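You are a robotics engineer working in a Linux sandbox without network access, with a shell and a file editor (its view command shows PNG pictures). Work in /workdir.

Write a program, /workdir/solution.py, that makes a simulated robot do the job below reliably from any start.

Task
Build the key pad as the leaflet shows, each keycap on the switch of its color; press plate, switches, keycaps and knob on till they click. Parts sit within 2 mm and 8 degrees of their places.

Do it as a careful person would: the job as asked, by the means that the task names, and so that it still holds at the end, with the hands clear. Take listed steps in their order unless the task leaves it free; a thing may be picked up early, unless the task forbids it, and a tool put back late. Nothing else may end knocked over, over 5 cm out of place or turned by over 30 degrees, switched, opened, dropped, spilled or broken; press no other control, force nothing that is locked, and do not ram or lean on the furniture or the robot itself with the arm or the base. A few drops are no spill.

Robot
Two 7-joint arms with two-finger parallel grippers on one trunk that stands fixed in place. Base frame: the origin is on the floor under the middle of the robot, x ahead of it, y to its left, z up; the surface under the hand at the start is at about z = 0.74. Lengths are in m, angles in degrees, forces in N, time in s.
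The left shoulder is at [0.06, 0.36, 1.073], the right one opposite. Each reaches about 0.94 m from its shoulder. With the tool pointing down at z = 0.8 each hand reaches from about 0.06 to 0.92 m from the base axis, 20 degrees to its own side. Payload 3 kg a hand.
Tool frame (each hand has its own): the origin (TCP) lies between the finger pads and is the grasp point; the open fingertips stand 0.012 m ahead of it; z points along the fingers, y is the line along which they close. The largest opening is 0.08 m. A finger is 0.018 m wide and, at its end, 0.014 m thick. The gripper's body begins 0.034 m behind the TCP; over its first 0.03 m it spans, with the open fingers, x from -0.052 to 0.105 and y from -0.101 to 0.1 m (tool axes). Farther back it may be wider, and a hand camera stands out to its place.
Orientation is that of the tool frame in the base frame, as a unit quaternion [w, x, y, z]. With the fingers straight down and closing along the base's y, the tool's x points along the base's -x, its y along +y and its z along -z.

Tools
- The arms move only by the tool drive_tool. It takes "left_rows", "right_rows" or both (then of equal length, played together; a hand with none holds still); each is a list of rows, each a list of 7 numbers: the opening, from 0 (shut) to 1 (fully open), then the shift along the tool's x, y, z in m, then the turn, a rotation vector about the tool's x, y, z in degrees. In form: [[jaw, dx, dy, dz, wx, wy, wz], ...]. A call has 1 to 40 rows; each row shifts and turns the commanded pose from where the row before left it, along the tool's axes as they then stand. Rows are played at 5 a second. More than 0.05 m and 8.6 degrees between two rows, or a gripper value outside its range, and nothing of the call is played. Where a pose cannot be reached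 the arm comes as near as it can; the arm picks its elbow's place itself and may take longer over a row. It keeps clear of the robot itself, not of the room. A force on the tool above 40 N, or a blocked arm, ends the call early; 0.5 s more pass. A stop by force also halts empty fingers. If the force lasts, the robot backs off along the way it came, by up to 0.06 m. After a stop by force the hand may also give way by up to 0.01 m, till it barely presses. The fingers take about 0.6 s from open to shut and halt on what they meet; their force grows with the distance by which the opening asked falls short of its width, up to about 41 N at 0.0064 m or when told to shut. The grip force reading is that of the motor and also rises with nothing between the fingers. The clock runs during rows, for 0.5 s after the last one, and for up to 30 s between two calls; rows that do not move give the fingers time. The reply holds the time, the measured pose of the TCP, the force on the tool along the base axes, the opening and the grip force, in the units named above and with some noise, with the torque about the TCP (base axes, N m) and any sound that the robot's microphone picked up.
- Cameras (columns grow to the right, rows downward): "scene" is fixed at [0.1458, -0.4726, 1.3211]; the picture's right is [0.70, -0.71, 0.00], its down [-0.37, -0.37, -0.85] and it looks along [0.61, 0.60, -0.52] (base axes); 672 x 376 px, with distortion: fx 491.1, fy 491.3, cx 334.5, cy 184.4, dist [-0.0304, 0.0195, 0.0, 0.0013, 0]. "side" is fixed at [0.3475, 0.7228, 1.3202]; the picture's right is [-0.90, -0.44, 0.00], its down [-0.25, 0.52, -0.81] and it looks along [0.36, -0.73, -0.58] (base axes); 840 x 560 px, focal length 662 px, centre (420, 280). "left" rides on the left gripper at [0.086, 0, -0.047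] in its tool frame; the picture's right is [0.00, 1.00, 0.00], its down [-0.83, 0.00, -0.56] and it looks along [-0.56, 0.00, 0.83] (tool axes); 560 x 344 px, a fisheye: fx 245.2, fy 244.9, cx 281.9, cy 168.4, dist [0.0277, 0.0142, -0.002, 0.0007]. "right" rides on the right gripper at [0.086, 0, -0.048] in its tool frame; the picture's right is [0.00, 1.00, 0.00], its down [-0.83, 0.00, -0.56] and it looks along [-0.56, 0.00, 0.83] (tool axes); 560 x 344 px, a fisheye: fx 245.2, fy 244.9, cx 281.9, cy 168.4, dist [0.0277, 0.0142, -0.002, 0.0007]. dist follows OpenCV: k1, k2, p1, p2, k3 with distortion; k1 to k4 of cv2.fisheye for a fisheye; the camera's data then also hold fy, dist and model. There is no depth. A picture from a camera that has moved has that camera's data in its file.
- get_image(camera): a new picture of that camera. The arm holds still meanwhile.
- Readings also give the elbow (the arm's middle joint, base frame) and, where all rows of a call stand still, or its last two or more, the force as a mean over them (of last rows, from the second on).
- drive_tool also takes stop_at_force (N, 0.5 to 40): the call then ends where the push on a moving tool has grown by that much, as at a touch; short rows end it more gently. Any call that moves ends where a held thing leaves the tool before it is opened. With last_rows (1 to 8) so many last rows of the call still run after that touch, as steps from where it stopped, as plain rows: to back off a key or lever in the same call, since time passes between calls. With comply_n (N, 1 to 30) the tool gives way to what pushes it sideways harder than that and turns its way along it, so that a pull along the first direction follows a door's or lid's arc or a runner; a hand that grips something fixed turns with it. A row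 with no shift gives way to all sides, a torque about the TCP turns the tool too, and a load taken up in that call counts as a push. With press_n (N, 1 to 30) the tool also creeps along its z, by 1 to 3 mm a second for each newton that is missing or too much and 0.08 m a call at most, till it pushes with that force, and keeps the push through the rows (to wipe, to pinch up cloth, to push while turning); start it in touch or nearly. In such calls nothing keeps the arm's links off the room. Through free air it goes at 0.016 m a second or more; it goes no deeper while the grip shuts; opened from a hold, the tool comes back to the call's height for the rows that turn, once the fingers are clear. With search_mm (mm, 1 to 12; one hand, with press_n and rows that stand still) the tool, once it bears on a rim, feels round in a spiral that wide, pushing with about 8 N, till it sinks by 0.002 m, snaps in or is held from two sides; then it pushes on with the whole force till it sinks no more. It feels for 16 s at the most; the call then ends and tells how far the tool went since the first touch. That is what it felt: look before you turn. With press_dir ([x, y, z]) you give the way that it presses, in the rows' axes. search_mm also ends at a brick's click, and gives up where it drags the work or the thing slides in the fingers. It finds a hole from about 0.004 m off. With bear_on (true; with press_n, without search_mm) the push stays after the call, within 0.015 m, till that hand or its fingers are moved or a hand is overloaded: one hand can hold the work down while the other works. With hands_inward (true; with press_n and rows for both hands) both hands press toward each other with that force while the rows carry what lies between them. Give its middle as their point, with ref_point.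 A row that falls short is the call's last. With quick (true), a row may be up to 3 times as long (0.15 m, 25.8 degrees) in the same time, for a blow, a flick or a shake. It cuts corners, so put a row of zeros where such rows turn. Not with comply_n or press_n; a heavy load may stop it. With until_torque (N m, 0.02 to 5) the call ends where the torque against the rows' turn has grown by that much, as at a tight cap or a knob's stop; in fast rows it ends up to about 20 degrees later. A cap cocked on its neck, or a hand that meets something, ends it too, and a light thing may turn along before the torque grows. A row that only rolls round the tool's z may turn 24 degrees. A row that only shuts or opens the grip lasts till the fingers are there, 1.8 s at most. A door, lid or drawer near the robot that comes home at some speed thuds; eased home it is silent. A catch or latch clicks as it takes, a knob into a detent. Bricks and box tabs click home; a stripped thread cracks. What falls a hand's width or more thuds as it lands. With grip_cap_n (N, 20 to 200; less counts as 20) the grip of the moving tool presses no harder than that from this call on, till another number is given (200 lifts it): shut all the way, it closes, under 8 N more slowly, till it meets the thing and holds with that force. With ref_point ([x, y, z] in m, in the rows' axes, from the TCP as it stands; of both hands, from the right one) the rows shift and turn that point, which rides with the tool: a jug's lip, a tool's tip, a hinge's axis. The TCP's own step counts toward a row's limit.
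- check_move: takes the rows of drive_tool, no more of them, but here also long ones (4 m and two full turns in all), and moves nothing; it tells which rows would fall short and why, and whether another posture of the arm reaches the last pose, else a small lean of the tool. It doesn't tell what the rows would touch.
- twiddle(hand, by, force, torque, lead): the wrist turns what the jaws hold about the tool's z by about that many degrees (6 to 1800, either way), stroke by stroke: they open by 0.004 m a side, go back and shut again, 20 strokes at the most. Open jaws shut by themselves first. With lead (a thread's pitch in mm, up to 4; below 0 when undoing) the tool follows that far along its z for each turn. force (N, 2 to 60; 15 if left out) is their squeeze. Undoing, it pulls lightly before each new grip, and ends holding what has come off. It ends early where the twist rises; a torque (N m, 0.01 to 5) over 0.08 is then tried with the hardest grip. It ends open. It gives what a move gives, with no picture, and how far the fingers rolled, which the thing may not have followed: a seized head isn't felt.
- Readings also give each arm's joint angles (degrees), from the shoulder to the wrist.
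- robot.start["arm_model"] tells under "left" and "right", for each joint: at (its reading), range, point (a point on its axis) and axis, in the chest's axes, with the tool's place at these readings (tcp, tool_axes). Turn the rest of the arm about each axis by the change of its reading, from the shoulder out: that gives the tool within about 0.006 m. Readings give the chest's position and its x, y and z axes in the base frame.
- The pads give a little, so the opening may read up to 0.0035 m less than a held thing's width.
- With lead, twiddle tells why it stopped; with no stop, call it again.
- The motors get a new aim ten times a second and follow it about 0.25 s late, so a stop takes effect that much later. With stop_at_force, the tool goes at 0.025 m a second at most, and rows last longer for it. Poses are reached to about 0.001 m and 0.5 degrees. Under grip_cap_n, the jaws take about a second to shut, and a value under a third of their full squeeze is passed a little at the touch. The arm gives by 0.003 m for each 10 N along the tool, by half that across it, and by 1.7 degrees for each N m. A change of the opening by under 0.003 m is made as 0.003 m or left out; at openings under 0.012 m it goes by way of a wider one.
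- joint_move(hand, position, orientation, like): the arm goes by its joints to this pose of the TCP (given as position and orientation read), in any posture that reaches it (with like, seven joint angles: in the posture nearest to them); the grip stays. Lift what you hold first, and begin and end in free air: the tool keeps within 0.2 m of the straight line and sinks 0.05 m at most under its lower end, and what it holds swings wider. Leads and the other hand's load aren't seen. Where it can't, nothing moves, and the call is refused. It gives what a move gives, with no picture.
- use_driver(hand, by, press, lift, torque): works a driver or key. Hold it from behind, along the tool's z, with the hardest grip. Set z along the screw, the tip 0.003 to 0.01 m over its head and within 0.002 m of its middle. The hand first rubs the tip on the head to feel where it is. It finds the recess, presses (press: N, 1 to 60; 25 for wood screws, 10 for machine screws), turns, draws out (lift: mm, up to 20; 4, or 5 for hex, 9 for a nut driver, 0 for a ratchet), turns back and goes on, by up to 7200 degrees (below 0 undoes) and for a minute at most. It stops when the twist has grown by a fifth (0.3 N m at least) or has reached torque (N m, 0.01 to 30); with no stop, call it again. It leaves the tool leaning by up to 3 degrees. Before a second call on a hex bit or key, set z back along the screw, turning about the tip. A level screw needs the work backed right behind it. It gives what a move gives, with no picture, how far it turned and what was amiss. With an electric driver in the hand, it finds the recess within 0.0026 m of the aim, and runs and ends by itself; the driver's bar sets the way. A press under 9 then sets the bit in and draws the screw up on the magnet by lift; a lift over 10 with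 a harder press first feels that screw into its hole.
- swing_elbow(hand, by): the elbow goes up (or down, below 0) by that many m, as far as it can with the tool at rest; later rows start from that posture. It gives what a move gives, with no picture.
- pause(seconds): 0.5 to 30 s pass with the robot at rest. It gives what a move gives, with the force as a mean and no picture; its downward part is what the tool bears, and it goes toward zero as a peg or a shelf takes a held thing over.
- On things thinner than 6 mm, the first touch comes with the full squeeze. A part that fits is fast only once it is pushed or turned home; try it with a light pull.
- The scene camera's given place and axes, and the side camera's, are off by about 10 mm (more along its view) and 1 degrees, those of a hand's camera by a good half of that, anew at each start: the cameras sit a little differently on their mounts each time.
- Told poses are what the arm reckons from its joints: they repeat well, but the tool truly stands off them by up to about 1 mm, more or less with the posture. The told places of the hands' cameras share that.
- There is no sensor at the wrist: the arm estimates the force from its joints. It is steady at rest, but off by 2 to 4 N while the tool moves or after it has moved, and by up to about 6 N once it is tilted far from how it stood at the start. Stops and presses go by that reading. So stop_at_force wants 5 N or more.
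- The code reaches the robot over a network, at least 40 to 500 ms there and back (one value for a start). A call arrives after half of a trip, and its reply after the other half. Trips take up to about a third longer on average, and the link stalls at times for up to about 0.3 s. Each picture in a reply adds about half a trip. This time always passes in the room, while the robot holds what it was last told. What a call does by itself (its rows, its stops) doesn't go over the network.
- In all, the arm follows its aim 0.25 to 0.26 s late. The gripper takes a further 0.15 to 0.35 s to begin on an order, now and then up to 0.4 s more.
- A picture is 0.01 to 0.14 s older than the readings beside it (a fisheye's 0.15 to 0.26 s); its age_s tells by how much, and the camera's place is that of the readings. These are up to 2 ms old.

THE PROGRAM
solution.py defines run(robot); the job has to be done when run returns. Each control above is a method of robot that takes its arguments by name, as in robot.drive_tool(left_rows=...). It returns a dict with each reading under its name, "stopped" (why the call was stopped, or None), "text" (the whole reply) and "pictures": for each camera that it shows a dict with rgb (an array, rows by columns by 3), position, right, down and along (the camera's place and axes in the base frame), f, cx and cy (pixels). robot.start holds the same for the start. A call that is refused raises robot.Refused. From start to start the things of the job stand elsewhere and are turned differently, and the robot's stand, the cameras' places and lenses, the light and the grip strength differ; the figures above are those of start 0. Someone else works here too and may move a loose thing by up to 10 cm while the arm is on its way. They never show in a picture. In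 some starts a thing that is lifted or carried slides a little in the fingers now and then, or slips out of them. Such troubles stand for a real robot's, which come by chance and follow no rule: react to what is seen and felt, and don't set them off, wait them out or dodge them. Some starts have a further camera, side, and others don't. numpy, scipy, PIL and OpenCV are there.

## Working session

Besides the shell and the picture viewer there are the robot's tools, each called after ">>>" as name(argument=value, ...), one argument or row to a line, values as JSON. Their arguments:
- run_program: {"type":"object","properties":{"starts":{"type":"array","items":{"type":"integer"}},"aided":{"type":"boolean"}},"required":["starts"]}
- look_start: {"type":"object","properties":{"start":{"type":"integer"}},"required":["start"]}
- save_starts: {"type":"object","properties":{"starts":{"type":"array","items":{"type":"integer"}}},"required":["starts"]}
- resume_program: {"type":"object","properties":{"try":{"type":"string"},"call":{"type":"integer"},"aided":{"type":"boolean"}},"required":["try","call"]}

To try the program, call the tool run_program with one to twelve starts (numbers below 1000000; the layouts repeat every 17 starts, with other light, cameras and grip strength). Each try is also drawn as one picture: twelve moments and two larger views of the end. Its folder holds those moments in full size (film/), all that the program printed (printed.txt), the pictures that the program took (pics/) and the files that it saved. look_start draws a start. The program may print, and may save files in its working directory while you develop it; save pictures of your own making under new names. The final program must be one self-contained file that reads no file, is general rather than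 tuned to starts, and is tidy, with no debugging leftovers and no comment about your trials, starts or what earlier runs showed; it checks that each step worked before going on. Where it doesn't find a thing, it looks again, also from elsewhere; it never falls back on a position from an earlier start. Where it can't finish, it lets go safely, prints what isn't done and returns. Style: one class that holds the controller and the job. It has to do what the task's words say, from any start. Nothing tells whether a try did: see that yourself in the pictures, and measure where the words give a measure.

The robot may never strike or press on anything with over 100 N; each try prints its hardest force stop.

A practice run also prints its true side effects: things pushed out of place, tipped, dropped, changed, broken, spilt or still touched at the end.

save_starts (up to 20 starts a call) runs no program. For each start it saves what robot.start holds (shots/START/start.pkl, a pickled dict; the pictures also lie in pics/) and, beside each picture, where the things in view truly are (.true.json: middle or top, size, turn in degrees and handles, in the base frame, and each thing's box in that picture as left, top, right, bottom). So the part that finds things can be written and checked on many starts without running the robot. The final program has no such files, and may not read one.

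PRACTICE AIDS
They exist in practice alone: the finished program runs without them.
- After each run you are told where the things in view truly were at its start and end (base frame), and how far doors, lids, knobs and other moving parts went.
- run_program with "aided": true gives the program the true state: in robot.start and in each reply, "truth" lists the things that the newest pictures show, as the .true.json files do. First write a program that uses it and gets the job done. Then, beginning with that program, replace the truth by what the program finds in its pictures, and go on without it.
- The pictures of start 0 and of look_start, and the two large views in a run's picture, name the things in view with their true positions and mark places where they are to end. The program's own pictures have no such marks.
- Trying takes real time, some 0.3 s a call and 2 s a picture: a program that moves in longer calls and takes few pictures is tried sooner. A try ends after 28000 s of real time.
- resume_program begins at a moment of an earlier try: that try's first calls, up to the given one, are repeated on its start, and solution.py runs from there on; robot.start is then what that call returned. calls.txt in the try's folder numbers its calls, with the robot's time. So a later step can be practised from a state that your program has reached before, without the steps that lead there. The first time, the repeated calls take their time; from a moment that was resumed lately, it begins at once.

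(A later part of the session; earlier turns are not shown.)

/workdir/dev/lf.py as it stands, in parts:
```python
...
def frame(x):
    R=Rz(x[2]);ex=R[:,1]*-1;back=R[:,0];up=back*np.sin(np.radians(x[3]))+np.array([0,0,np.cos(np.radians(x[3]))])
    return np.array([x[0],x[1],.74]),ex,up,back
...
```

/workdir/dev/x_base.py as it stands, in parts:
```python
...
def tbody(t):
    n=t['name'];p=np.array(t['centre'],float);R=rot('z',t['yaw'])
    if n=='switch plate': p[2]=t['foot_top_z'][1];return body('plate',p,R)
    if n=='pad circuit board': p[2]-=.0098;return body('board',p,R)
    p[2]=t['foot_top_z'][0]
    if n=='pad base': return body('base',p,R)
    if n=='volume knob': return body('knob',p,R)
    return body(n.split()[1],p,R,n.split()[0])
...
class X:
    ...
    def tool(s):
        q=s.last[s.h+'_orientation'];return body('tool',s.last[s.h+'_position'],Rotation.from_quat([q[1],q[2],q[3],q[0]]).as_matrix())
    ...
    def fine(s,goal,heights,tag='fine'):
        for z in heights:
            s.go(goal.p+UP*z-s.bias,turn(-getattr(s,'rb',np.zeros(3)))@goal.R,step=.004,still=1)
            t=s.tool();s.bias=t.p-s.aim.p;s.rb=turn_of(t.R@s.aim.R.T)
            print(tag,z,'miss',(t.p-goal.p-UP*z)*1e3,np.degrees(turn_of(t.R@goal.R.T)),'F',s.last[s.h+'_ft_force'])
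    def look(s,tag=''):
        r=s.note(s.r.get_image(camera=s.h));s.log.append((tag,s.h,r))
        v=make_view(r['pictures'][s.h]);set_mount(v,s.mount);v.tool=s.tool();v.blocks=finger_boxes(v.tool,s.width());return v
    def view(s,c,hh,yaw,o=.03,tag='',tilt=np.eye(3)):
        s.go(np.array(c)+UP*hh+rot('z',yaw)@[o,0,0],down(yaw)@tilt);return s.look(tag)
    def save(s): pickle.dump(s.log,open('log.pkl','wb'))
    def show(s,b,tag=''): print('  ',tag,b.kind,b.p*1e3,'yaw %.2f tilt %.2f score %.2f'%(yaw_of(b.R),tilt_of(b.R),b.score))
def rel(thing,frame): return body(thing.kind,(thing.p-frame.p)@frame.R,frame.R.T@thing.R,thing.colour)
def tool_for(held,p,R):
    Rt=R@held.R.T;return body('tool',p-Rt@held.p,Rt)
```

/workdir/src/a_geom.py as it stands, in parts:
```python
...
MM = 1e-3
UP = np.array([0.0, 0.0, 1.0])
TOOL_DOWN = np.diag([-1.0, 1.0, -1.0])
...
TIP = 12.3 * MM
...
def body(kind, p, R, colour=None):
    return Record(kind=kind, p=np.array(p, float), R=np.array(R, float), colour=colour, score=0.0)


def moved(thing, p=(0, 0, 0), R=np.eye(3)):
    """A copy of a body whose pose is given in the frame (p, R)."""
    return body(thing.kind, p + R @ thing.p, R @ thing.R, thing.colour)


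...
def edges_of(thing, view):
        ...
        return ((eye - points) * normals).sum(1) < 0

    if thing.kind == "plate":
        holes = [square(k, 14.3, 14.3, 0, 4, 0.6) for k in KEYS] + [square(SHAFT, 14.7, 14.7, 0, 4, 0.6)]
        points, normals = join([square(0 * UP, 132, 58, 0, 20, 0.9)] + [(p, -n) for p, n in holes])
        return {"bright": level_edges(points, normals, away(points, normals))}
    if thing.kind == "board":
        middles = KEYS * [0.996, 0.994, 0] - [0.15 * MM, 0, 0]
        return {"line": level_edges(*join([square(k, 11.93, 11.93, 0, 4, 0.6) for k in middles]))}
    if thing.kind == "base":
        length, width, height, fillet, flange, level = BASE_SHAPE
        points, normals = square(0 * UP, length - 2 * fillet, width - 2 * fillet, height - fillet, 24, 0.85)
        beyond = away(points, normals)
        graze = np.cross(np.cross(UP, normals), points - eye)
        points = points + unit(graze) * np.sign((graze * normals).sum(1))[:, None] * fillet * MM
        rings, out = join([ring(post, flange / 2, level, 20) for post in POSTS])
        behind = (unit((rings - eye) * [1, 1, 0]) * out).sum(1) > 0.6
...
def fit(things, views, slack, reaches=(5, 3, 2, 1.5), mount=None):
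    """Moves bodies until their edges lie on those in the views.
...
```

```bash
cd /workdir && cat dev/x_base.py dev/x3.py dev/tl.py dev/mont.py; ls dev runs
```

```text
import pickle
np.set_printoptions(suppress=True,linewidth=170,precision=2)
def tbody(t):
    n=t['name'];p=np.array(t['centre'],float);R=rot('z',t['yaw'])
    if n=='switch plate': p[2]=t['foot_top_z'][1];return body('plate',p,R)
    if n=='pad circuit board': p[2]-=.0098;return body('board',p,R)
    p[2]=t['foot_top_z'][0]
    if n=='pad base': return body('base',p,R)
    if n=='volume knob': return body('knob',p,R)
    return body(n.split()[1],p,R,n.split()[0])
def down(yaw): return rot('z',yaw)@TOOL_DOWN
class X:
    def __init__(s,robot,h,mount=None):
        s.r=robot;s.h=h;s.last=robot.start;s.log=[];s.truth={};s.note(robot.start)
        s.aim=s.tool();s.jaw=min(1,s.last[h+'_gripper_width']/.08) if s.last[h+'_gripper_force']<10 else 0
        s.mount=np.zeros(6) if mount is None else np.array(mount);s.bias=np.zeros(3)
    def note(s,r):
        s.last=r
        for t in r.get('truth',[]) or []: s.truth[t['name']]=t
        return r
    def tool(s):
        q=s.last[s.h+'_orientation'];return body('tool',s.last[s.h+'_position'],Rotation.from_quat([q[1],q[2],q[3],q[0]]).as_matrix())
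    def width(s): return s.last[s.h+'_gripper_width']
    def say(s,tag):
        r=s.last;h=s.h;t=s.tool()
        extra=[l for l in r['text'].split('\n') if not l.startswith(('left','right','chest','t:','truth'))]
        print(f"{tag:10s} t{r['t']} p",t.p*1e3,'err',(t.p-s.aim.p)*1e3,np.degrees(turn_of(t.R@s.aim.R.T)),'F',r.get(h+'_mean force',r[h+'_ft_force']),'w',r[h+'_gripper_width'],r[h+'_gripper_force'],[e[:150] for e in extra] or '')
    def go(s,p=None,R=None,jaw=None,step=.03,still=1,tag=None,**kw):
        p0,R0=s.aim.p,s.aim.R
        p=p0 if p is None else np.array(p,float);R=R0 if R is None else R
        if jaw is not None: s.jaw=jaw
        w=turn_of(R0.T@R);n=max(1,int(np.ceil(max(norm(p-p0)/step,np.degrees(norm(w))/8))))
        rows=[[s.jaw,*map(float,(R0@turn(w*i/n)).T@(p-p0)/n),*map(float,np.degrees(w)/n)] for i in range(n)]+[[s.jaw,0,0,0,0,0,0]]*still
        for i in range(0,len(rows),40): r=s.note(s.r.drive_tool(**{s.h+'_rows':rows[i:i+40]},**kw))
        s.aim=body('tool',p,R)
        if tag: s.say(tag)
        if r['stopped'] or 'press_n' in kw: s.aim.p=np.r_[s.aim.p[:2],s.tool().p[2]-s.force()/2450*('press_n' in kw)]
        return r
    def force(s): return s.last.get(s.h+'_mean force',s.last[s.h+'_ft_force'])[2]
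    def fine(s,goal,heights,tag='fine'):
        for z in heights:
            s.go(goal.p+UP*z-s.bias,turn(-getattr(s,'rb',np.zeros(3)))@goal.R,step=.004,still=1)
            t=s.tool();s.bias=t.p-s.aim.p;s.rb=turn_of(t.R@s.aim.R.T)
            print(tag,z,'miss',(t.p-goal.p-UP*z)*1e3,np.degrees(turn_of(t.R@goal.R.T)),'F',s.last[s.h+'_ft_force'])
    def look(s,tag=''):
        r=s.note(s.r.get_image(camera=s.h));s.log.append((tag,s.h,r))
        v=make_view(r['pictures'][s.h]);set_mount(v,s.mount);v.tool=s.tool();v.blocks=finger_boxes(v.tool,s.width());return v
    def view(s,c,hh,yaw,o=.03,tag='',tilt=np.eye(3)):
        s.go(np.array(c)+UP*hh+rot('z',yaw)@[o,0,0],down(yaw)@tilt);return s.look(tag)
    def save(s): pickle.dump(s.log,open('log.pkl','wb'))
    def show(s,b,tag=''): print('  ',tag,b.kind,b.p*1e3,'yaw %.2f tilt %.2f score %.2f'%(yaw_of(b.R),tilt_of(b.R),b.score))
def rel(thing,frame): return body(thing.kind,(thing.p-frame.p)@frame.R,frame.R.T@thing.R,thing.colour)
def tool_for(held,p,R):
    Rt=R@held.R.T;return body('tool',p-Rt@held.p,Rt)
def run(robot):
    x=X(robot,'left',[-4.899e-3,-1.869e-3,5.58e-3,*np.radians([-0.304,0.303,-0.637])])
    try: go(x)
    finally: x.save()
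def go(x):
    def locate(name,yaw,slack):
        b=tbody(x.truth[name]);x.view(b.p,.09,yaw,.02,name);b=tbody(x.truth[name])
        V=[x.view(b.p,.06,yaw,.03,name)]
        b=tbody(x.truth[name]);V+=[x.view(b.p,.05,yaw+25,.02,name)]
        fit([b],V,slack);x.show(b);return b
    base=locate('pad base',-87,(3,3,1,0,0,3))
    for name,deep,seat in (('pad circuit board',4.2,19.8),('switch plate',4.2,25)):
        b=locate(name,-92,(3,3,3,3,3,3))
        g=body('tool',b.p+UP*(TIP-deep*MM),b.R@TOOL_DOWN)
        x.go(g.p+UP*.03,g.R,jaw=.9);x.fine(g,(.006,0))
        x.go(jaw=0,still=3,tag='grip');v=x.look('grip')
        c=moved(b);fit([c],[v],(3,3,2,3,3,3));x.show(rel(c,v.tool),'held')
        x.go(x.aim.p+UP*.05,step=.015,tag='lift');v=x.look('lift')
        held=rel(b,g);c=moved(held,v.tool.p,v.tool.R);fit([c],[v],(3,3,2,3,3,3));held=rel(c,v.tool);x.show(held,'held')
        goal=tool_for(held,base.p+UP*seat*MM,base.R)
        x.go(goal.p+UP*.045,goal.R);x.fine(goal,(.018,.014));v=x.look('over')
        c=moved(held,v.tool.p,v.tool.R);fit([c],[v],(3,3,2,3,3,3));held=rel(c,v.tool);x.show(held,'held')
        goal=tool_for(held,base.p+UP*seat*MM,base.R)
        x.fine(goal,(.012,.010,.008,.006));x.look('near')
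        x.go(x.aim.p-UP*.01,step=.001,stop_at_force=5,tag='touch');print('above seat',(x.tool().p-goal.p)*1e3);x.look('touch')
        for k in range(3 if 'board' in name else 9):
            x.go(x.aim.p-UP*.0015,still=2,tag='push');print('above seat',(x.tool().p-goal.p)*1e3)
        x.look('pushed')
        x.go(x.tool().p-x.bias,still=1);x.go(jaw=.85,still=3,tag='open');x.go(x.aim.p+UP*.04,step=.01)
        v=x.view(base.p+UP*.02,.05,-87,.03,'after');c=body(b.kind,base.p+UP*seat*MM,base.R);fit([c],[v],(3,3,3,3,3,3));x.show(rel(c,base),'on base')
        print(x.truth[name],x.truth['pad base'])
        x.go(x.aim.p+UP*.03,jaw=1)
"""dev helpers: load the sources, draw overlays"""
import sys,pickle,glob,json,time
sys.path.insert(0,'/workdir/dev')
from mont import mont
for _f in sorted(glob.glob('/workdir/src/[a-y]_*.py')): exec(compile(open(_f).read(),_f,'exec'))
np.set_printoptions(suppress=True,linewidth=170,precision=3)
def logview(e,mount=None):
    tag,h,r=e[:3];v=make_view(r['pictures'][h])
    if mount is not None:set_mount(v,mount)
    if h+'_position' in r:
        q=r[h+'_orientation'];v.tool=body('tool',r[h+'_position'],Rotation.from_quat([q[1],q[2],q[3],q[0]]).as_matrix())
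        v.blocks=finger_boxes(v.tool,r[h+'_gripper_width'])
    return v
def overlay(v,things,k=4,size=None,reach=1.5,gamma=.7):
    things=things if isinstance(things,list) else [things]
    im=cv2.resize((255*v.rgb**gamma).astype(np.uint8),None,fx=k,fy=k,interpolation=cv2.INTER_CUBIC)
    for t in things:
        P,n,q,w=observe(t,v,reach);uv=project(v,P@t.R.T+t.p)
        for a,b,c,m in zip(uv,q,w,n):
            good=abs((a-b)@m)<.8 and c>.2
            cv2.circle(im,tuple(np.round((a+.5)*k-.5).astype(int).tolist()),1,(0,255,255) if good else (255,0,255),-1)
    if size:
        u=(project(v,things[0].p+things[0].R@UP*.007)*k).astype(int);s=int(size*k//2)
        im=np.pad(im,((s,s),(s,s),(0,0)));u=np.clip(u,0,[im.shape[1]-2*s,im.shape[0]-2*s]);im=im[u[1]:u[1]+2*s,u[0]:u[0]+2*s]
    return np.ascontiguousarray(im)
def tbody(t):
    n=t['name'];p=np.array(t['centre'],float);R=rot('z',t['yaw'])
    if n=='switch plate': p[2]=t['foot_top_z'][1];return body('plate',p,R)
    if n=='pad circuit board': p[2]-=.0098;return body('board',p,R)
    p[2]=t['foot_top_z'][0]
    if n=='pad base': return body('base',p,R)
    if n=='volume knob': return body('knob',p,R)
    return body(n.split()[1],p,R,n.split()[0])
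import sys,pickle,numpy as np,cv2
def mont(ims,cols,out,k=1,labels=None):
    ims=[cv2.resize(np.ascontiguousarray(i),None,fx=k,fy=k,interpolation=cv2.INTER_CUBIC if k>1 else cv2.INTER_AREA) for i in ims]
    H=max(i.shape[0] for i in ims);W=max(i.shape[1] for i in ims)
    o=np.zeros((H*((len(ims)+cols-1)//cols),W*cols,3),np.uint8)
    for j,i in enumerate(ims):
        if i.ndim==2: i=np.dstack([i]*3)
        if labels: cv2.putText(i,str(labels[j]),(3,14),0,0.45,(255,255,0),1,cv2.LINE_AA)
        y,x=j//cols*H,j%cols*W;o[y:y+i.shape[0],x:x+i.shape[1]]=i
    cv2.imwrite(out,o[...,::-1])
if __name__=='__main__':
    L=pickle.load(open(sys.argv[1],'rb'));cols=int(sys.argv[2]);k=float(sys.argv[3]);idx=[int(a) for a in sys.argv[4:]]
    mont([L[i][2]['pictures'][L[i][1]]['rgb'] for i in idx],cols,'/workdir/v/a.png',k,[f'{i} {L[i][0]}' for i in idx])
dev:
ba.py
ba2.py
ba3.py
cam.py
fit0.py
lf.py
mont.py
shape.py
shape2.py
sp.py
tl.py
x1.py
x2.py
x3.py
x_base.py
xlib.py

runs:
002_start1
003_start3
004_start3
005_start3
```

```bash
cd /workdir && python3 - <<'E'
s=open('dev/x_base.py').read()
s=s.replace("""        s.last=r
        for t in""","""        if s.h+'_position' in r: s.last=r
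        for t in""")
s=s.replace("s.log.append((tag,s.h,r))","s.log.append((tag,s.h,{**s.last,**r}))")
open('dev/x_base.py','w').write(s)
E
cat src/a_geom.py dev/x_base.py dev/x3.py > solution.py
```

```text
(no output)
```

>>> run_program(
  starts=[3],
  aided=true,
)

```text
start 3: the program ran to its end; ended at 100 s after 80 calls; force stops 0; side effects: none; picture: runs/006_start3/film.png
truly, at the start (base frame, m): pad base middle [0.72, 0.118, 0.754], turned -87.0 degrees; pad circuit board middle [0.746, 0.308, 0.768], turned -92.0 degrees; switch plate middle [0.651, 0.312, 0.757], turned -92.0 degrees; red switch middle [0.607, -0.064, 0.752], turned 87.0 degrees; yellow switch middle [0.615, -0.125, 0.752], turned -90.0 degrees; blue switch middle [0.658, -0.161, 0.752], turned -8.0 degrees; green switch middle [0.646, -0.045, 0.752], turned -38.0 degrees; orange switch middle [0.684, 0.009, 0.748], turned 90.0 degrees; purple switch middle [0.615, -0.081, 0.752], turned -90.0 degrees; red keycap middle [0.608, -0.156, 0.749], turned -7.0 degrees; yellow keycap middle [0.685, -0.082, 0.749], turned 14.0 degrees; blue keycap middle [0.739, -0.026, 0.749], turned 11.0 degrees; green keycap middle [0.722, -0.096, 0.749], turned 85.0 degrees; orange keycap middle [0.677, -0.126, 0.749], turned -29.0 degrees; purple keycap middle [0.68, -0.045, 0.749], turned -165.0 degrees; volume knob middle [0.733, -0.162, 0.752], turned 115.0 degrees
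truly, at the end (base frame, m): pad base middle [0.72, 0.118, 0.754], turned -87.0 degrees; pad circuit board middle [0.72, 0.118, 0.77], turned -87.0 degrees; switch plate middle [0.65, 0.311, 0.757], turned -92.0 degrees; red switch middle [0.607, -0.064, 0.752], turned 87.0 degrees; yellow switch middle [0.615, -0.125, 0.752], turned -90.0 degrees; blue switch middle [0.658, -0.161, 0.752], turned -8.0 degrees; green switch middle [0.646, -0.045, 0.752], turned -38.0 degrees; orange switch middle [0.684, 0.009, 0.748], turned 90.0 degrees; purple switch middle [0.615, -0.081, 0.752], turned -90.0 degrees; red keycap middle [0.608, -0.156, 0.749], turned -7.0 degrees; yellow keycap middle [0.685, -0.082, 0.749], turned 14.0 degrees; blue keycap middle [0.739, -0.026, 0.749], turned 11.0 degrees; green keycap middle [0.722, -0.096, 0.749], turned 85.0 degrees; orange keycap middle [0.677, -0.126, 0.749], turned -29.0 degrees; purple keycap middle [0.68, -0.045, 0.749], turned -165.0 degrees; volume knob middle [0.733, -0.162, 0.752], turned 115.0 degrees
 0.16 0.27] F [0.1, 0.0, -0.3]
   held plate [-0.73  0.74  7.59] yaw 179.65 tilt 178.71 score 0.00
fine 0.012 miss [-0.07 -0.08 -0.29] [ 0.5   0.16 -0.22] F [0.3, -0.6, -0.8]
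fine 0.01 miss [0.43 0.32 0.51] [0.02 0.14 0.35] F [-0.5, -0.7, -1.5]
fine 0.008 miss [-0.27 -0.08 -0.19] [ 0.03 -0.34 -0.14] F [0.4, -0.5, -0.3]
fine 0.006 miss [-0.37 -0.18 -0.39] [ 0.01  0.14 -0.14] F [0.5, -0.9, 0.7]
touch      t79.3 p [719.9 117.7 772.3] err [-0.15 -0.17  3.76] [ 0.17  0.12 -0.28] F [-0.5, -0.9, 0.8] w 0.0 31.0 ["stopped in row 11 (left hand): the force on the tool changed by as much as was asked; the commanded pose now lies on the row's line, as far along as t"]
above seat [ 0.23 -0.18 -0.19]
push       t80.9 p [719.7 117.7 772.1] err [-0.35 -0.17  1.3 ] [ 0.01 -0.05 -0.28] F [-0.29, -0.55, 3.19] w 0.0 31.0 
above seat [ 0.03 -0.18 -0.39]
push       t82.2 p [720.  117.6 772. ] err [-0.05 -0.27  2.7 ] [ 0.01 -0.05 -0.28] F [-2.84, 0.19, 5.96] w 0.0 30.2 
above seat [ 0.33 -0.28 -0.49]
push       t83.6 p [719.9 117.7 772. ] err [-0.15 -0.17  4.2 ] [ 0.01 -0.05 -0.28] F [-1.69, 0.2, 7.3] w 0.0 30.4 
above seat [ 0.23 -0.18 -0.49]
push       t84.9 p [719.9 117.7 771.9] err [-0.15 -0.17  5.6 ] [ 0.02 -0.21 -0.28] F [-3.78, 1.09, 11.15] w 0.0 30.3 
above seat [ 0.23 -0.18 -0.59]
push       t86.2 p [719.9 117.7 771.9] err [-0.15 -0.17  7.1 ] [ 0.02 -0.21 -0.28] F [-4.78, 1.5, 13.13] w 0.0 30.6 
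above seat [ 0.23 -0.18 -0.59]
push       t87.5 p [720.  117.7 771.9] err [-0.05 -0.17  8.6 ] [-0.07 -0.13 -0.28] F [-6.74, 2.29, 16.88] w 0.0 30.6 
above seat [ 0.33 -0.18 -0.59]
push       t88.9 p [720.  117.6 771.9] err [-0.05 -0.27 10.1 ] [-0.07 -0.13 -0.28] F [-7.83, 2.77, 18.95] w 0.0 30.7 
above seat [ 0.33 -0.28 -0.59]
push       t90.2 p [720.  117.6 771.8] err [-0.05 -0.27 11.5 ] [-0.06 -0.29 -0.36] F [-9.77, 3.53, 22.58] w 0.0 30.7 
above seat [ 0.33 -0.28 -0.69]
push       t91.5 p [720.  117.6 771.8] err [-0.05 -0.27 13.  ] [-0.06 -0.29 -0.36] F [-10.9, 3.97, 24.68] w 0.0 30.6 
above seat [ 0.33 -0.28 -0.69]
open       t95.0 p [719.8 117.3 772. ] err [-0.95 -0.47 -0.24] [ 0.01 -0.05 -0.36] F [-1.17, -0.57, 0.13] w 0.0682 0.1 
   on base plate [-0.73 -0.7  27.58] yaw 0.27 tilt 1.07 score 0.00
{'name': 'switch plate', 'centre': [0.65, 0.311, 0.757], 'size': [0.132, 0.058, 0.003], 'yaw': -92.0, 'tilt': 0, 'foot_top_z': [0.756, 0.759]} {'name': 'pad base', 'centre': [0.72, 0.118, 0.754], 'size': [0.146, 0.074, 0.029], 'yaw': -87.0, 'tilt': 0, 'foot_top_z': [0.74, 0.769]}
```

```bash
cd /workdir && cut -c1-220 runs/006_start3/printed.txt | head -70; python3 dev/mont.py runs/006_start3/log.pkl 4 0.8 $(seq 3 22)
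```

```text
    base [720.31 117.28 739.88] yaw -86.75 tilt 0.00 score 0.80
    board [746.32 307.47 758.37] yaw -91.97 tilt 0.16 score 1.00
fine 0.006 miss [ 0.08 -0.27 -0.17] [ 0.05 -0.04 -0.14] F [-1.2, 0.3, 0.2]
fine 0 miss [ 0.28 -0.17 -0.27] [ 0.05 -0.04 -0.14] F [0.0, -1.8, 0.6]
grip       t20.7 p [746.6 307.3 766.3] err [ 0.36 -0.45 -0.35] [ 0.11 -0.09 -0.28] F [-0.06, -1.59, 0.45] w 0.0568 40.8 
   held board [0.51 0.09 8.06] yaw 179.88 tilt 179.68 score 0.00
lift       t22.7 p [746.5 307.4 816.4] err [ 0.26 -0.35 -0.25] [ 0.11 -0.09 -0.28] F [1.9, 0.6, -3.5] w 0.0568 40.9 
   held board [0.46 0.62 8.37] yaw 179.87 tilt 179.72 score 0.00
fine 0.018 miss [-0.7   0.85  0.15] [ 0.01  0.08 -0.04] F [0.7, -0.2, -1.0]
fine 0.014 miss [ 0.4  -0.25 -0.45] [ 0.09  0.01 -0.04] F [-0.3, 0.3, -0.1]
   held board [0.38 0.15 7.89] yaw 179.86 tilt 179.63 score 0.00
fine 0.012 miss [-0.15 -0.35  0.73] [ 0.02  0.06 -0.03] F [-0.7, -0.1, 0.6]
fine 0.01 miss [ 0.35 -0.15 -0.17] [-0.14  0.05  0.45] F [-0.5, 0.0, 0.7]
fine 0.008 miss [ 0.25 -0.25 -0.27] [-0.14  0.05 -0.03] F [0.1, -0.2, 0.6]
fine 0.006 miss [0.15 0.95 0.53] [-0.14  0.05 -0.03] F [-0.7, 0.2, -0.9]
touch      t36.7 p [720.3 117.5 768.4] err [0.66 0.04 4.39] [-0.19  0.22 -0.02] F [-0.3, 0.8, -0.2] w 0.0568 41.1 ["stopped in row 10 (left hand): the force on the tool changed by as much as was asked; the commanded pose
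above seat [0.15 0.65 0.83]
push       t38.3 p [720.4 117.4 768.4] err [ 0.76 -0.06  1.5 ] [-0.19  0.22 -0.02] F [-0.41, 0.92, 2.01] w 0.0568 40.8 
above seat [0.25 0.55 0.83]
push       t39.6 p [720.1 117.3 768.4] err [ 0.46 -0.16  3.  ] [-0.19  0.22 -0.02] F [0.02, 0.86, 5.04] w 0.0568 41.2 
above seat [-0.05  0.45  0.83]
push       t40.9 p [720.5 116.9 768.3] err [ 0.86 -0.56  4.4 ] [-0.11  0.14  0.14] F [-1.9, 1.19, 6.97] w 0.0568 41.0 
above seat [0.35 0.05 0.73]
open       t44.3 p [719.7 116.8 768.2] err [-0.14  0.24 -0.01] [-0.11  0.14  0.14] F [0.91, 0.47, -0.39] w 0.0678 0.0 
   on base board [-0.1  -0.27 20.68] yaw 0.06 tilt 0.10 score 0.00
{'name': 'pad circuit board', 'centre': [0.72, 0.118, 0.77], 'size': [0.132, 0.058, 0.023], 'yaw': -87.0, 'tilt': 0, 'foot_top_z': [0.758, 0.781]} {'name': 'pad base', 'centre': [0.72, 0.118, 0.754], 'size': [0.146, 0.07
    plate [651.45 311.11 759.03] yaw -92.01 tilt 0.15 score 1.00
fine 0.006 miss [ 0.25 -0.71 -0.13] [ 0.06  0.1  -0.09] F [0.4, -0.8, 1.3]
fine 0 miss [-0.65  0.39 -0.43] [ 0.05 -0.54 -0.09] F [0.0, -0.2, 0.8]
grip       t63.0 p [651.  311.6 766.8] err [ 0.46  0.11 -0.36] [-0.07 -0.06 -0.2 ] F [-0.05, -0.44, 0.89] w 0.0572 40.7 
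   held plate [-0.43  0.54  7.67] yaw 179.88 tilt 179.60 score 0.00
lift       t65.0 p [651.1 311.1 817.5] err [ 0.56 -0.39  0.34] [-0.07  0.11 -0.04] F [-0.1, 0.5, -1.7] w 0.022 0.1 ['stopped in row 5 (left hand): the held thing left the tool; the commanded pose is now the measured one'
   held plate [-1.87  1.24  8.7 ] yaw 179.17 tilt 177.69 score 0.00
fine 0.018 miss [-0.26  0.01  0.64] [-0.44  0.08 -0.21] F [0.2, -1.1, 0.5]
fine 0.014 miss [-0.46 -0.19 -0.26] [0.13 0.16 0.27] F [0.1, 0.0, -0.3]
   held plate [-0.73  0.74  7.59] yaw 179.65 tilt 178.71 score 0.00
fine 0.012 miss [-0.07 -0.08 -0.29] [ 0.5   0.16 -0.22] F [0.3, -0.6, -0.8]
fine 0.01 miss [0.43 0.32 0.51] [0.02 0.14 0.35] F [-0.5, -0.7, -1.5]
fine 0.008 miss [-0.27 -0.08 -0.19] [ 0.03 -0.34 -0.14] F [0.4, -0.5, -0.3]
fine 0.006 miss [-0.37 -0.18 -0.39] [ 0.01  0.14 -0.14] F [0.5, -0.9, 0.7]
touch      t79.3 p [719.9 117.7 772.3] err [-0.15 -0.17  3.76] [ 0.17  0.12 -0.28] F [-0.5, -0.9, 0.8] w 0.0 31.0 ["stopped in row 11 (left hand): the force on the tool changed by as much as was asked; the commanded pose
above seat [ 0.23 -0.18 -0.19]
push       t80.9 p [719.7 117.7 772.1] err [-0.35 -0.17  1.3 ] [ 0.01 -0.05 -0.28] F [-0.29, -0.55, 3.19] w 0.0 31.0 
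above seat [ 0.03 -0.18 -0.39]
push       t82.2 p [720.  117.6 772. ] err [-0.05 -0.27  2.7 ] [ 0.01 -0.05 -0.28] F [-2.84, 0.19, 5.96] w 0.0 30.2 
above seat [ 0.33 -0.28 -0.49]
push       t83.6 p [719.9 117.7 772. ] err [-0.15 -0.17  4.2 ] [ 0.01 -0.05 -0.28] F [-1.69, 0.2, 7.3] w 0.0 30.4 
above seat [ 0.23 -0.18 -0.49]
push       t84.9 p [719.9 117.7 771.9] err [-0.15 -0.17  5.6 ] [ 0.02 -0.21 -0.28] F [-3.78, 1.09, 11.15] w 0.0 30.3 
above seat [ 0.23 -0.18 -0.59]
push       t86.2 p [719.9 117.7 771.9] err [-0.15 -0.17  7.1 ] [ 0.02 -0.21 -0.28] F [-4.78, 1.5, 13.13] w 0.0 30.6 
above seat [ 0.23 -0.18 -0.59]
push       t87.5 p [720.  117.7 771.9] err [-0.05 -0.17  8.6 ] [-0.07 -0.13 -0.28] F [-6.74, 2.29, 16.88] w 0.0 30.6 
above seat [ 0.33 -0.18 -0.59]
push       t88.9 p [720.  117.6 771.9] err [-0.05 -0.27 10.1 ] [-0.07 -0.13 -0.28] F [-7.83, 2.77, 18.95] w 0.0 30.7 
above seat [ 0.33 -0.28 -0.59]
push       t90.2 p [720.  117.6 771.8] err [-0.05 -0.27 11.5 ] [-0.06 -0.29 -0.36] F [-9.77, 3.53, 22.58] w 0.0 30.7 
above seat [ 0.33 -0.28 -0.69]
push       t91.5 p [720.  117.6 771.8] err [-0.05 -0.27 13.  ] [-0.06 -0.29 -0.36] F [-10.9, 3.97, 24.68] w 0.0 30.6 
above seat [ 0.33 -0.28 -0.69]
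open       t95.0 p [719.8 117.3 772. ] err [-0.95 -0.47 -0.24] [ 0.01 -0.05 -0.36] F [-1.17, -0.57, 0.13] w 0.0682 0.1 
   on base plate [-0.73 -0.7  27.58] yaw 0.27 tilt 1.07 score 0.00
{'name': 'switch plate', 'centre': [0.65, 0.311, 0.757], 'size': [0.132, 0.058, 0.003], 'yaw': -92.0, 'tilt': 0, 'foot_top_z': [0.756, 0.759]} {'name': 'pad base', 'centre': [0.72, 0.118, 0.754], 'size': [0.146, 0.074, 0
```

View /workdir/v/a.png

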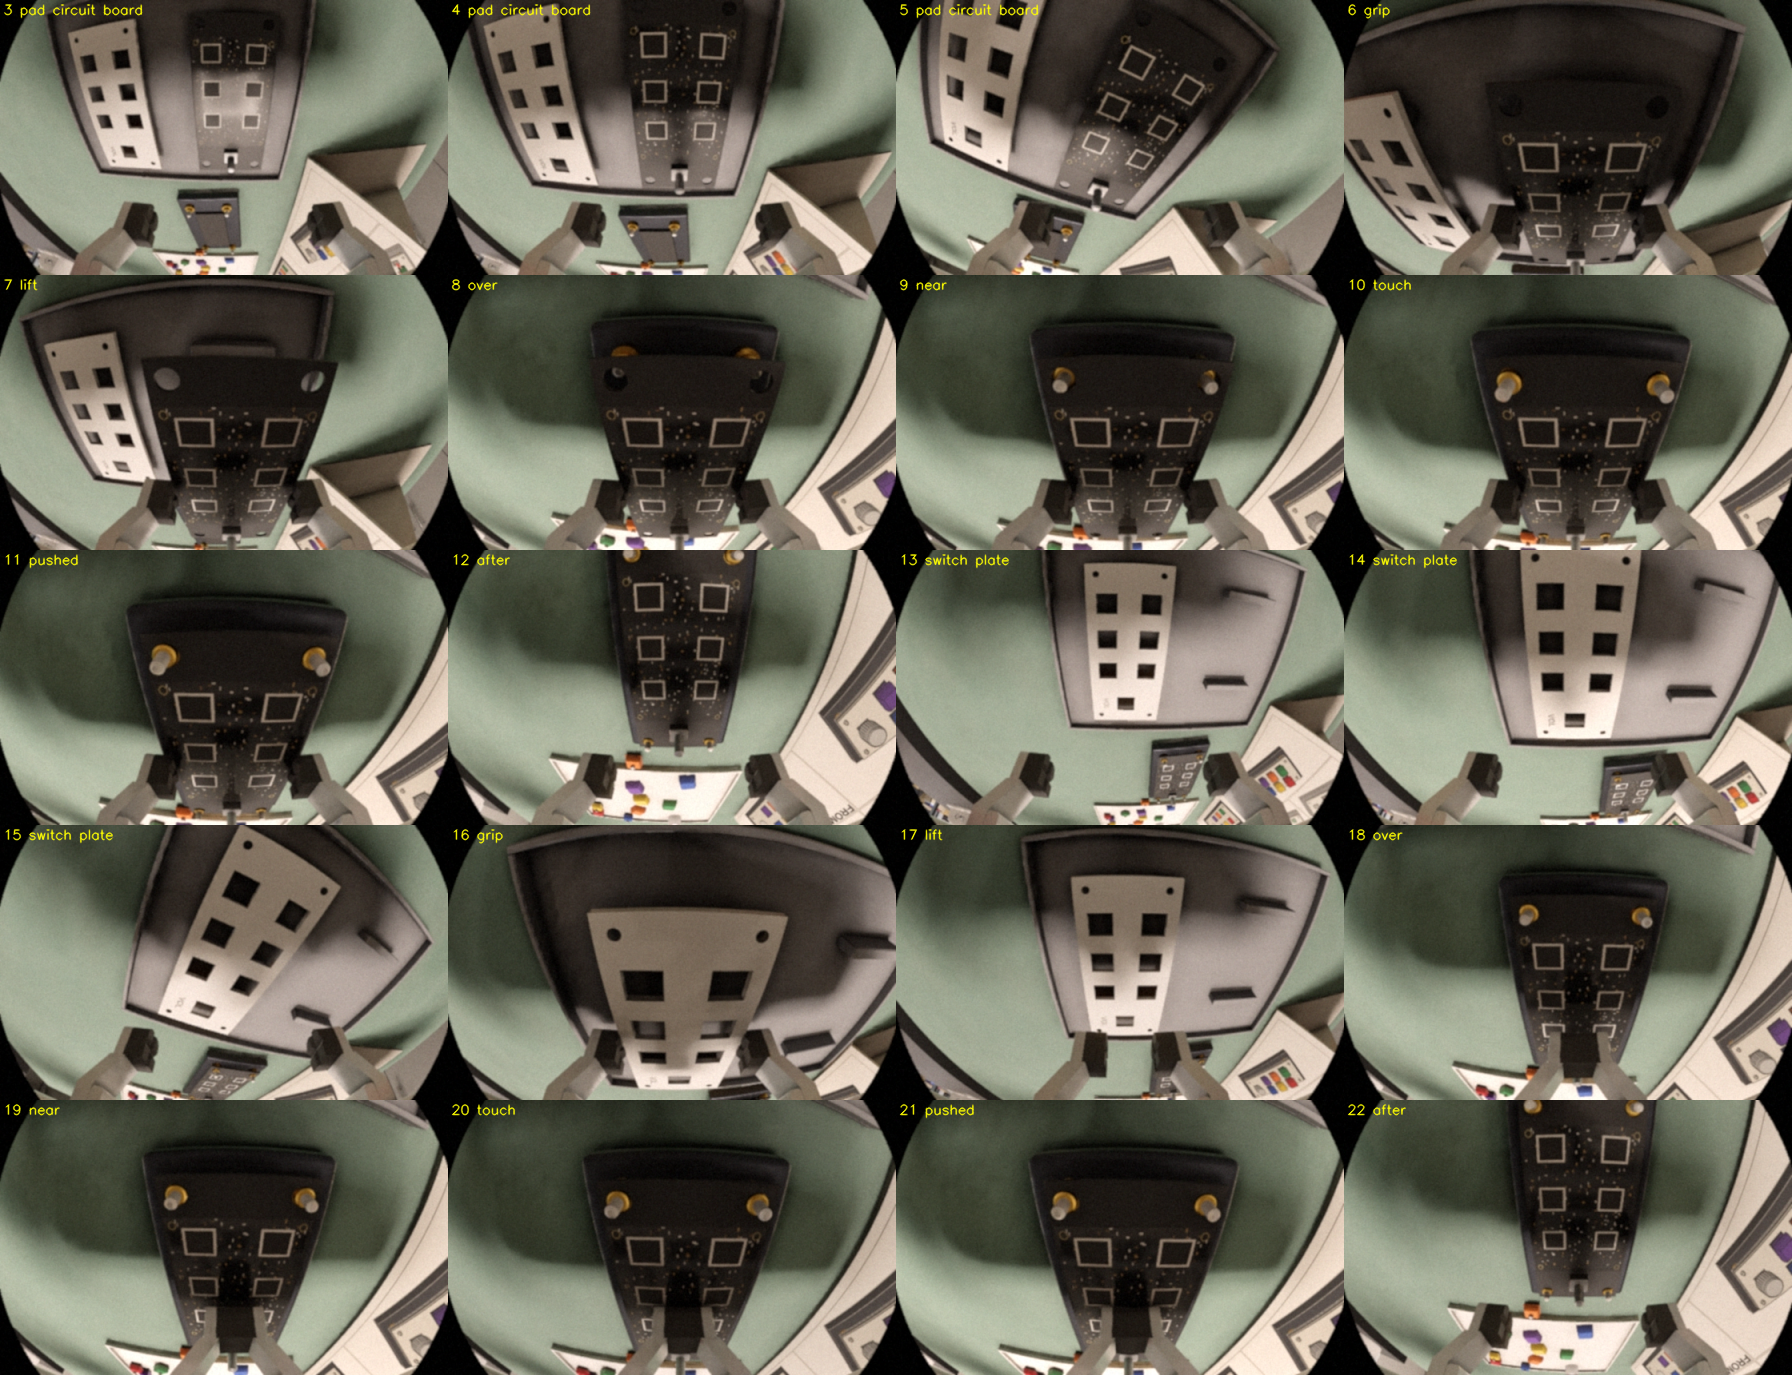

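```bash
cd /workdir && cut -c1-150 runs/006_start3/calls.txt | sed -n 28,60p
sed -i 's/square(k, 11.93, 11.93, 0, 4, 0.6)/square(k, 11.93, 11.93, 0.4, 4, 0.6)/' src/a_geom.py
python3 - <<'E'
s=open('/workdir/dev/x_base.py').read()
s=s.replace("def rel(thing,frame): return body(thing.kind,(thing.p-frame.p)@frame.R,frame.R.T@thing.R,thing.colour)","def rel(thing,frame):\n    b=body(thing.kind,(thing.p-frame.p)@frame.R,frame.R.T@thing.R,thing.colour);b.score=thing.score;return b")
s=s.replace("[e[:150] for e in extra]","[e[:110] for e in extra]")
open('/workdir/dev/x_base.py','w').write(s)
E
cat > dev/x4.py <<'E'
def run(robot):
    x=X(robot,'left',[-4.899e-3,-1.869e-3,5.58e-3,*np.radians([-0.304,0.303,-0.637])])
    try: go(x)
    finally: x.save()
def go(x):
    def locate(name,yaw,slack):
        b=tbody(x.truth[name]);V=[x.view(b.p,.06,yaw,.03,name)]
        b=tbody(x.truth[name]);V+=[x.view(b.p,.05,yaw+25,.02,name)]
        fit([b],V,slack);x.show(b);return b
    x.go(x.aim.p+UP*.03,jaw=1);x.look()
    base=locate('pad circuit board',-87,(3,3,1,0,0,3));base.p[2]-=.02
    name,deep,seat=('switch plate',5.5,25)
    for _ in range(3):
        x.view([.65,.3,.76],.09,-92);b=locate(name,-92,(3,3,3,3,3,3))
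        g=body('tool',b.p+UP*(TIP-deep*MM),b.R@TOOL_DOWN)
        x.go(g.p+UP*.03,g.R,jaw=.9);x.fine(g,(.006,0))
        x.go(jaw=0,still=3,tag='grip');v=x.look('grip')
        c=moved(b);fit([c],[v],(3,3,2,3,3,3));x.show(rel(c,v.tool),'held')
        if not x.go(x.aim.p+UP*.05,step=.01,tag='lift')['stopped']: break
        x.go(jaw=1)
    v=x.look('lift')
    held=rel(b,g);c=moved(held,v.tool.p,v.tool.R);fit([c],[v],(3,3,2,3,3,3));held=rel(c,v.tool);x.show(held,'held')
    goal=tool_for(held,base.p+UP*seat*MM,base.R)
    x.go(goal.p+UP*.045,goal.R,tag='carry');x.fine(goal,(.02,.016));v=x.look('over')
    c=moved(held,v.tool.p,v.tool.R);fit([c],[v],(3,3,2,3,3,3));held=rel(c,v.tool);x.show(held,'held')
    goal=tool_for(held,base.p+UP*seat*MM,base.R)
    x.fine(goal,(.014,.012,.010,.008));x.look('near')
    x.go(x.aim.p-UP*.012,step=.001,stop_at_force=5,tag='touch');print('above seat',(x.tool().p-goal.p)*1e3);x.look('touch')
    for k in range(9):
        x.go(x.aim.p-UP*.0015,still=2,tag='push');print('above seat',(x.tool().p-goal.p)*1e3)
    x.look('pushed')
    x.go(x.tool().p-x.bias,still=1);x.go(jaw=.85,still=3,tag='open');x.go(x.aim.p+UP*.04,step=.01)
    v=x.view(base.p+UP*.02,.05,-87,.03,'after');c=body(b.kind,base.p+UP*seat*MM,base.R);fit([c],[v],(3,3,3,3,3,3));x.show(rel(c,base),'on base')
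    print(x.truth[name])
    x.go(x.aim.p+UP*.03,jaw=1)
E
cat src/a_geom.py dev/x_base.py dev/x4.py > solution.py
```

```text
28 34.0 s get_image
29 36.7 s drive_tool
30 36.9 s get_image
31 38.3 s drive_tool
32 39.6 s drive_tool
33 40.9 s drive_tool
34 41.1 s get_image
35 42.4 s drive_tool
36 44.3 s drive_tool
37 46.2 s drive_tool
38 47.5 s drive_tool
39 47.7 s get_image
40 49.1 s drive_tool
41 51.7 s drive_tool
42 51.9 s get_image
43 53.3 s drive_tool
44 53.5 s get_image
45 55.3 s drive_tool
46 55.5 s get_image
47 57.4 s drive_tool
48 59.7 s drive_tool
49 61.0 s drive_tool
50 63.0 s drive_tool
51 63.2 s get_image
52 65.0 s drive_tool
53 65.2 s get_image
54 67.7 s drive_tool
55 70.0 s drive_tool
56 71.3 s drive_tool
57 71.5 s get_image
58 72.7 s drive_tool
59 73.8 s drive_tool
60 75.0 s drive_tool
```

>>> resume_program(
  try="006_start3",
  call=40,
  aided=true,
)

```text
start 3: the program ran to its end; ended at 122 s after 59 calls; force stops 0; side effects: none; picture: runs/007_start3/film.png
truly, at the start (base frame, m): pad base middle [0.72, 0.118, 0.754], turned -87.0 degrees; pad circuit board middle [0.746, 0.308, 0.768], turned -92.0 degrees; switch plate middle [0.651, 0.312, 0.757], turned -92.0 degrees; red switch middle [0.607, -0.064, 0.752], turned 87.0 degrees; yellow switch middle [0.615, -0.125, 0.752], turned -90.0 degrees; blue switch middle [0.658, -0.161, 0.752], turned -8.0 degrees; green switch middle [0.646, -0.045, 0.752], turned -38.0 degrees; orange switch middle [0.684, 0.009, 0.748], turned 90.0 degrees; purple switch middle [0.615, -0.081, 0.752], turned -90.0 degrees; red keycap middle [0.608, -0.156, 0.749], turned -7.0 degrees; yellow keycap middle [0.685, -0.082, 0.749], turned 14.0 degrees; blue keycap middle [0.739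, -0.026, 0.749], turned 11.0 degrees; green keycap middle [0.722, -0.096, 0.749], turned 85.0 degrees; orange keycap middle [0.677, -0.126, 0.749], turned -29.0 degrees; purple keycap middle [0.68, -0.045, 0.749], turned -165.0 degrees; volume knob middle [0.733, -0.162, 0.752], turned 115.0 degrees
truly, at the end (base frame, m): pad base middle [0.72, 0.118, 0.754], turned -87.0 degrees; pad circuit board middle [0.72, 0.117, 0.77], turned -87.0 degrees; switch plate middle [0.72, 0.117, 0.764], turned -87.0 degrees; red switch middle [0.607, -0.064, 0.752], turned 87.0 degrees; yellow switch middle [0.615, -0.125, 0.752], turned -90.0 degrees; blue switch middle [0.658, -0.161, 0.752], turned -8.0 degrees; green switch middle [0.646, -0.045, 0.752], turned -38.0 degrees; orange switch middle [0.684, 0.009, 0.748], turned 90.0 degrees; purple switch middle [0.615, -0.081, 0.752], turned -90.0 degrees; red keycap middle [0.608, -0.156, 0.749], turned -7.0 degrees; yellow keycap middle [0.685, -0.082, 0.749], turned 14.0 degrees; blue keycap middle [0.739, -0.026, 0.749], turned 11.0 degrees; green keycap middle [0.722, -0.096, 0.749], turned 85.0 degrees; orange keycap middle [0.677, -0.126, 0.749], turned -29.0 degrees; purple keycap middle [0.68, -0.045, 0.749], turned -165.0 degrees; volume knob middle [0.733, -0.162, 0.752], turned 115.0 degrees
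64 -0.45 -0.94] [0.09 0.09 0.19] F [0.4, 1.0, -2.5] w 0.0572 40.9 
fine 0.02 miss [ 1.24 -0.25 -0.74] [0.09 0.09 0.19] F [-0.2, 0.7, -0.7]
fine 0.016 miss [ 0.54  0.15 -0.04] [ 0.09  0.09 -0.38] F [1.0, 0.5, -0.6]
   held plate [-0.04  0.18  7.07] yaw 179.81 tilt 179.53 score 0.63
fine 0.014 miss [-0.46  0.07 -0.39] [0.13 0.15 0.17] F [0.1, 0.7, -0.8]
fine 0.012 miss [ 0.24  0.27 -0.09] [-0.1  -0.1  -0.16] F [0.2, -0.1, -1.0]
fine 0.01 miss [0.24 0.27 0.71] [-0.1  -0.1  -0.16] F [0.7, -0.3, -0.3]
fine 0.008 miss [-0.86 -0.73 -0.49] [-0.1  -0.1  -0.16] F [0.5, -0.4, -0.6]
touch      t101.1 p [719.5 117.2 773.2] err [1.   0.71 4.82] [-0.08  0.26  0.45] F [0.6, -0.3, -0.9] w 0.0572 41.0 ['stopped in row 9 (left hand): the force on the tool changed by as much as was asked; the commanded pose now li']
above seat [-0.16  0.27  1.51]
push       t102.7 p [719.5 117.2 773.1] err [1.   0.71 1.4 ] [-0.08  0.26  0.45] F [-0.12, -0.39, 1.08] w 0.0572 41.4 
above seat [-0.16  0.27  1.41]
push       t104.1 p [719.8 117.2 773.1] err [1.3  0.71 2.9 ] [-0.08  0.26  0.45] F [-1.3, 0.12, 5.31] w 0.0572 40.8 
above seat [0.14 0.27 1.41]
push       t105.4 p [719.7 117.2 773.1] err [1.2  0.71 4.4 ] [-0.08  0.26  0.53] F [0.2, -0.02, 6.56] w 0.0572 40.6 
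above seat [0.04 0.27 1.41]
push       t106.7 p [719.8 117.2 773. ] err [1.3  0.71 5.8 ] [-0.08  0.26  0.45] F [-1.06, 0.54, 10.14] w 0.0572 41.1 
above seat [0.14 0.27 1.31]
push       t108.0 p [719.9 117.1 773. ] err [1.4  0.61 7.3 ] [-0.08  0.26  0.37] F [-1.99, 1.0, 12.12] w 0.0572 41.1 
above seat [0.24 0.17 1.31]
push       t109.3 p [720.  117.1 772.9] err [1.5  0.61 8.7 ] [-0.08  0.26  0.37] F [-4.07, 1.89, 15.97] w 0.0572 41.3 
above seat [0.34 0.17 1.21]
push       t110.6 p [720.  117.1 772.9] err [ 1.5   0.61 10.2 ] [-0.08  0.26  0.37] F [-5.12, 2.33, 18.02] w 0.0572 41.0 
above seat [0.34 0.17 1.21]
push       t112.0 p [720.2 116.8 773.1] err [ 1.7   0.31 11.9 ] [-0.08  0.26  0.37] F [-7.03, 3.07, 21.78] w 0.0572 41.2 
above seat [ 0.54 -0.13  1.41]
push       t113.3 p [720.2 116.8 773. ] err [ 1.7   0.31 13.3 ] [0.01 0.19 0.37] F [-7.99, 3.48, 23.75] w 0.0572 41.0 
above seat [ 0.54 -0.13  1.31]
open       t116.6 p [720.8 117.8 774. ] err [ 0.9   0.71 -0.18] [0.   0.19 0.45] F [-0.3, -0.81, -2.16] w 0.0682 0.1 
   on base plate [ 0.14  0.72 26.32] yaw 0.21 tilt 0.20 score 0.98
{'name': 'switch plate', 'centre': [0.72, 0.117, 0.764], 'size': [0.132, 0.058, 0.003], 'yaw': -87.0, 'tilt': 0, 'foot_top_z': [0.763, 0.766]}
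```

```bash
cd /workdir && cut -c1-220 runs/007_start3/printed.txt | head -12; tail -8 runs/007_start3/calls.txt; python3 - <<'E'
import pickle
L=pickle.load(open('/workdir/runs/007_start3/log.pkl','rb'))
print([(i,e[0]) for i,e in enumerate(L)]);print(L[-1][2].keys())
E
python3 dev/mont.py runs/007_start3/log.pkl 2 1.5 7 8 9 10 11 12
```

```text
    board [719.88 116.93 759.62] yaw -86.74 tilt 0.00 score 1.00
    plate [651.42 311.12 758.94] yaw -92.02 tilt 0.37 score 1.00
fine 0.006 miss [-0.12 -0.42  1.46] [-0.14  0.52  0.07] F [-0.1, 0.0, 0.0]
fine 0 miss [-0.72 -0.12 -0.14] [-0.23 -0.05  0.08] F [0.5, -0.6, 0.6]
grip       t68.0 p [650.8 311.3 765.8] err [-0.73 -0.25  1.53] [0.04 0.54 0.15] F [0.75, -0.86, -0.2] w 0.0572 41.2 
   held plate [-0.14  0.29  6.61] yaw 179.95 tilt 179.71 score 0.94
lift       t70.1 p [650.9 311.  815.2] err [-0.63 -0.55  0.93] [0.11 0.29 0.31] F [-0.9, -1.0, -2.4] w 0.0473 0.1 ['stopped in row 7 (left hand): the held thing left the tool; the commanded pose is now the measured one']
    plate [650.81 310.31 759.18] yaw -91.53 tilt 0.14 score 0.99
fine 0.006 miss [ 0.59  0.19 -1.78] [ 0.19 -0.16  0.39] F [0.0, -0.9, 0.0]
fine 0 miss [-0.41  0.29  0.32] [ 0.19 -0.16 -0.09] F [1.8, -0.6, 0.0]
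grip       t84.8 p [650.5 310.7 766.3] err [-0.56  0.04 -0.13] [0.   0.15 0.45] F [1.82, -0.56, 0.07] w 0.0572 40.8 
   held plate [-0.2   0.28  6.9 ] yaw 179.90 tilt 179.60 score 0.92
92 113.3 s drive_tool
93 113.5 s get_image
94 114.7 s drive_tool
95 116.6 s drive_tool
96 118.8 s drive_tool
97 120.1 s drive_tool
98 120.3 s get_image
99 121.7 s drive_tool
[(0, ''), (1, 'pad circuit board'), (2, 'pad circuit board'), (3, ''), (4, 'switch plate'), (5, 'switch plate'), (6, 'grip'), (7, ''), (8, 'switch plate'), (9, 'switch plate'), (10, 'grip'), (11, 'lift'), (12, 'over'), (13, 'near'), (14, 'touch'), (15, 'pushed'), (16, 'after')]
dict_keys(['stopped', 'text', 't', 'left_position', 'left_orientation', 'left_ft_force', 'left_ft_torque', 'left_gripper_width', 'left_gripper_force', 'left_joint angles', 'left_elbow', 'right_position', 'right_orientation', 'right_ft_force', 'right_ft_torque', 'right_gripper_width', 'right_gripper_force', 'right_joint angles', 'right_elbow', "left joints allow a turn about the tool's z of", 'chest position', 'chest axes', 'truth', 'pictures', 'taken'])
```

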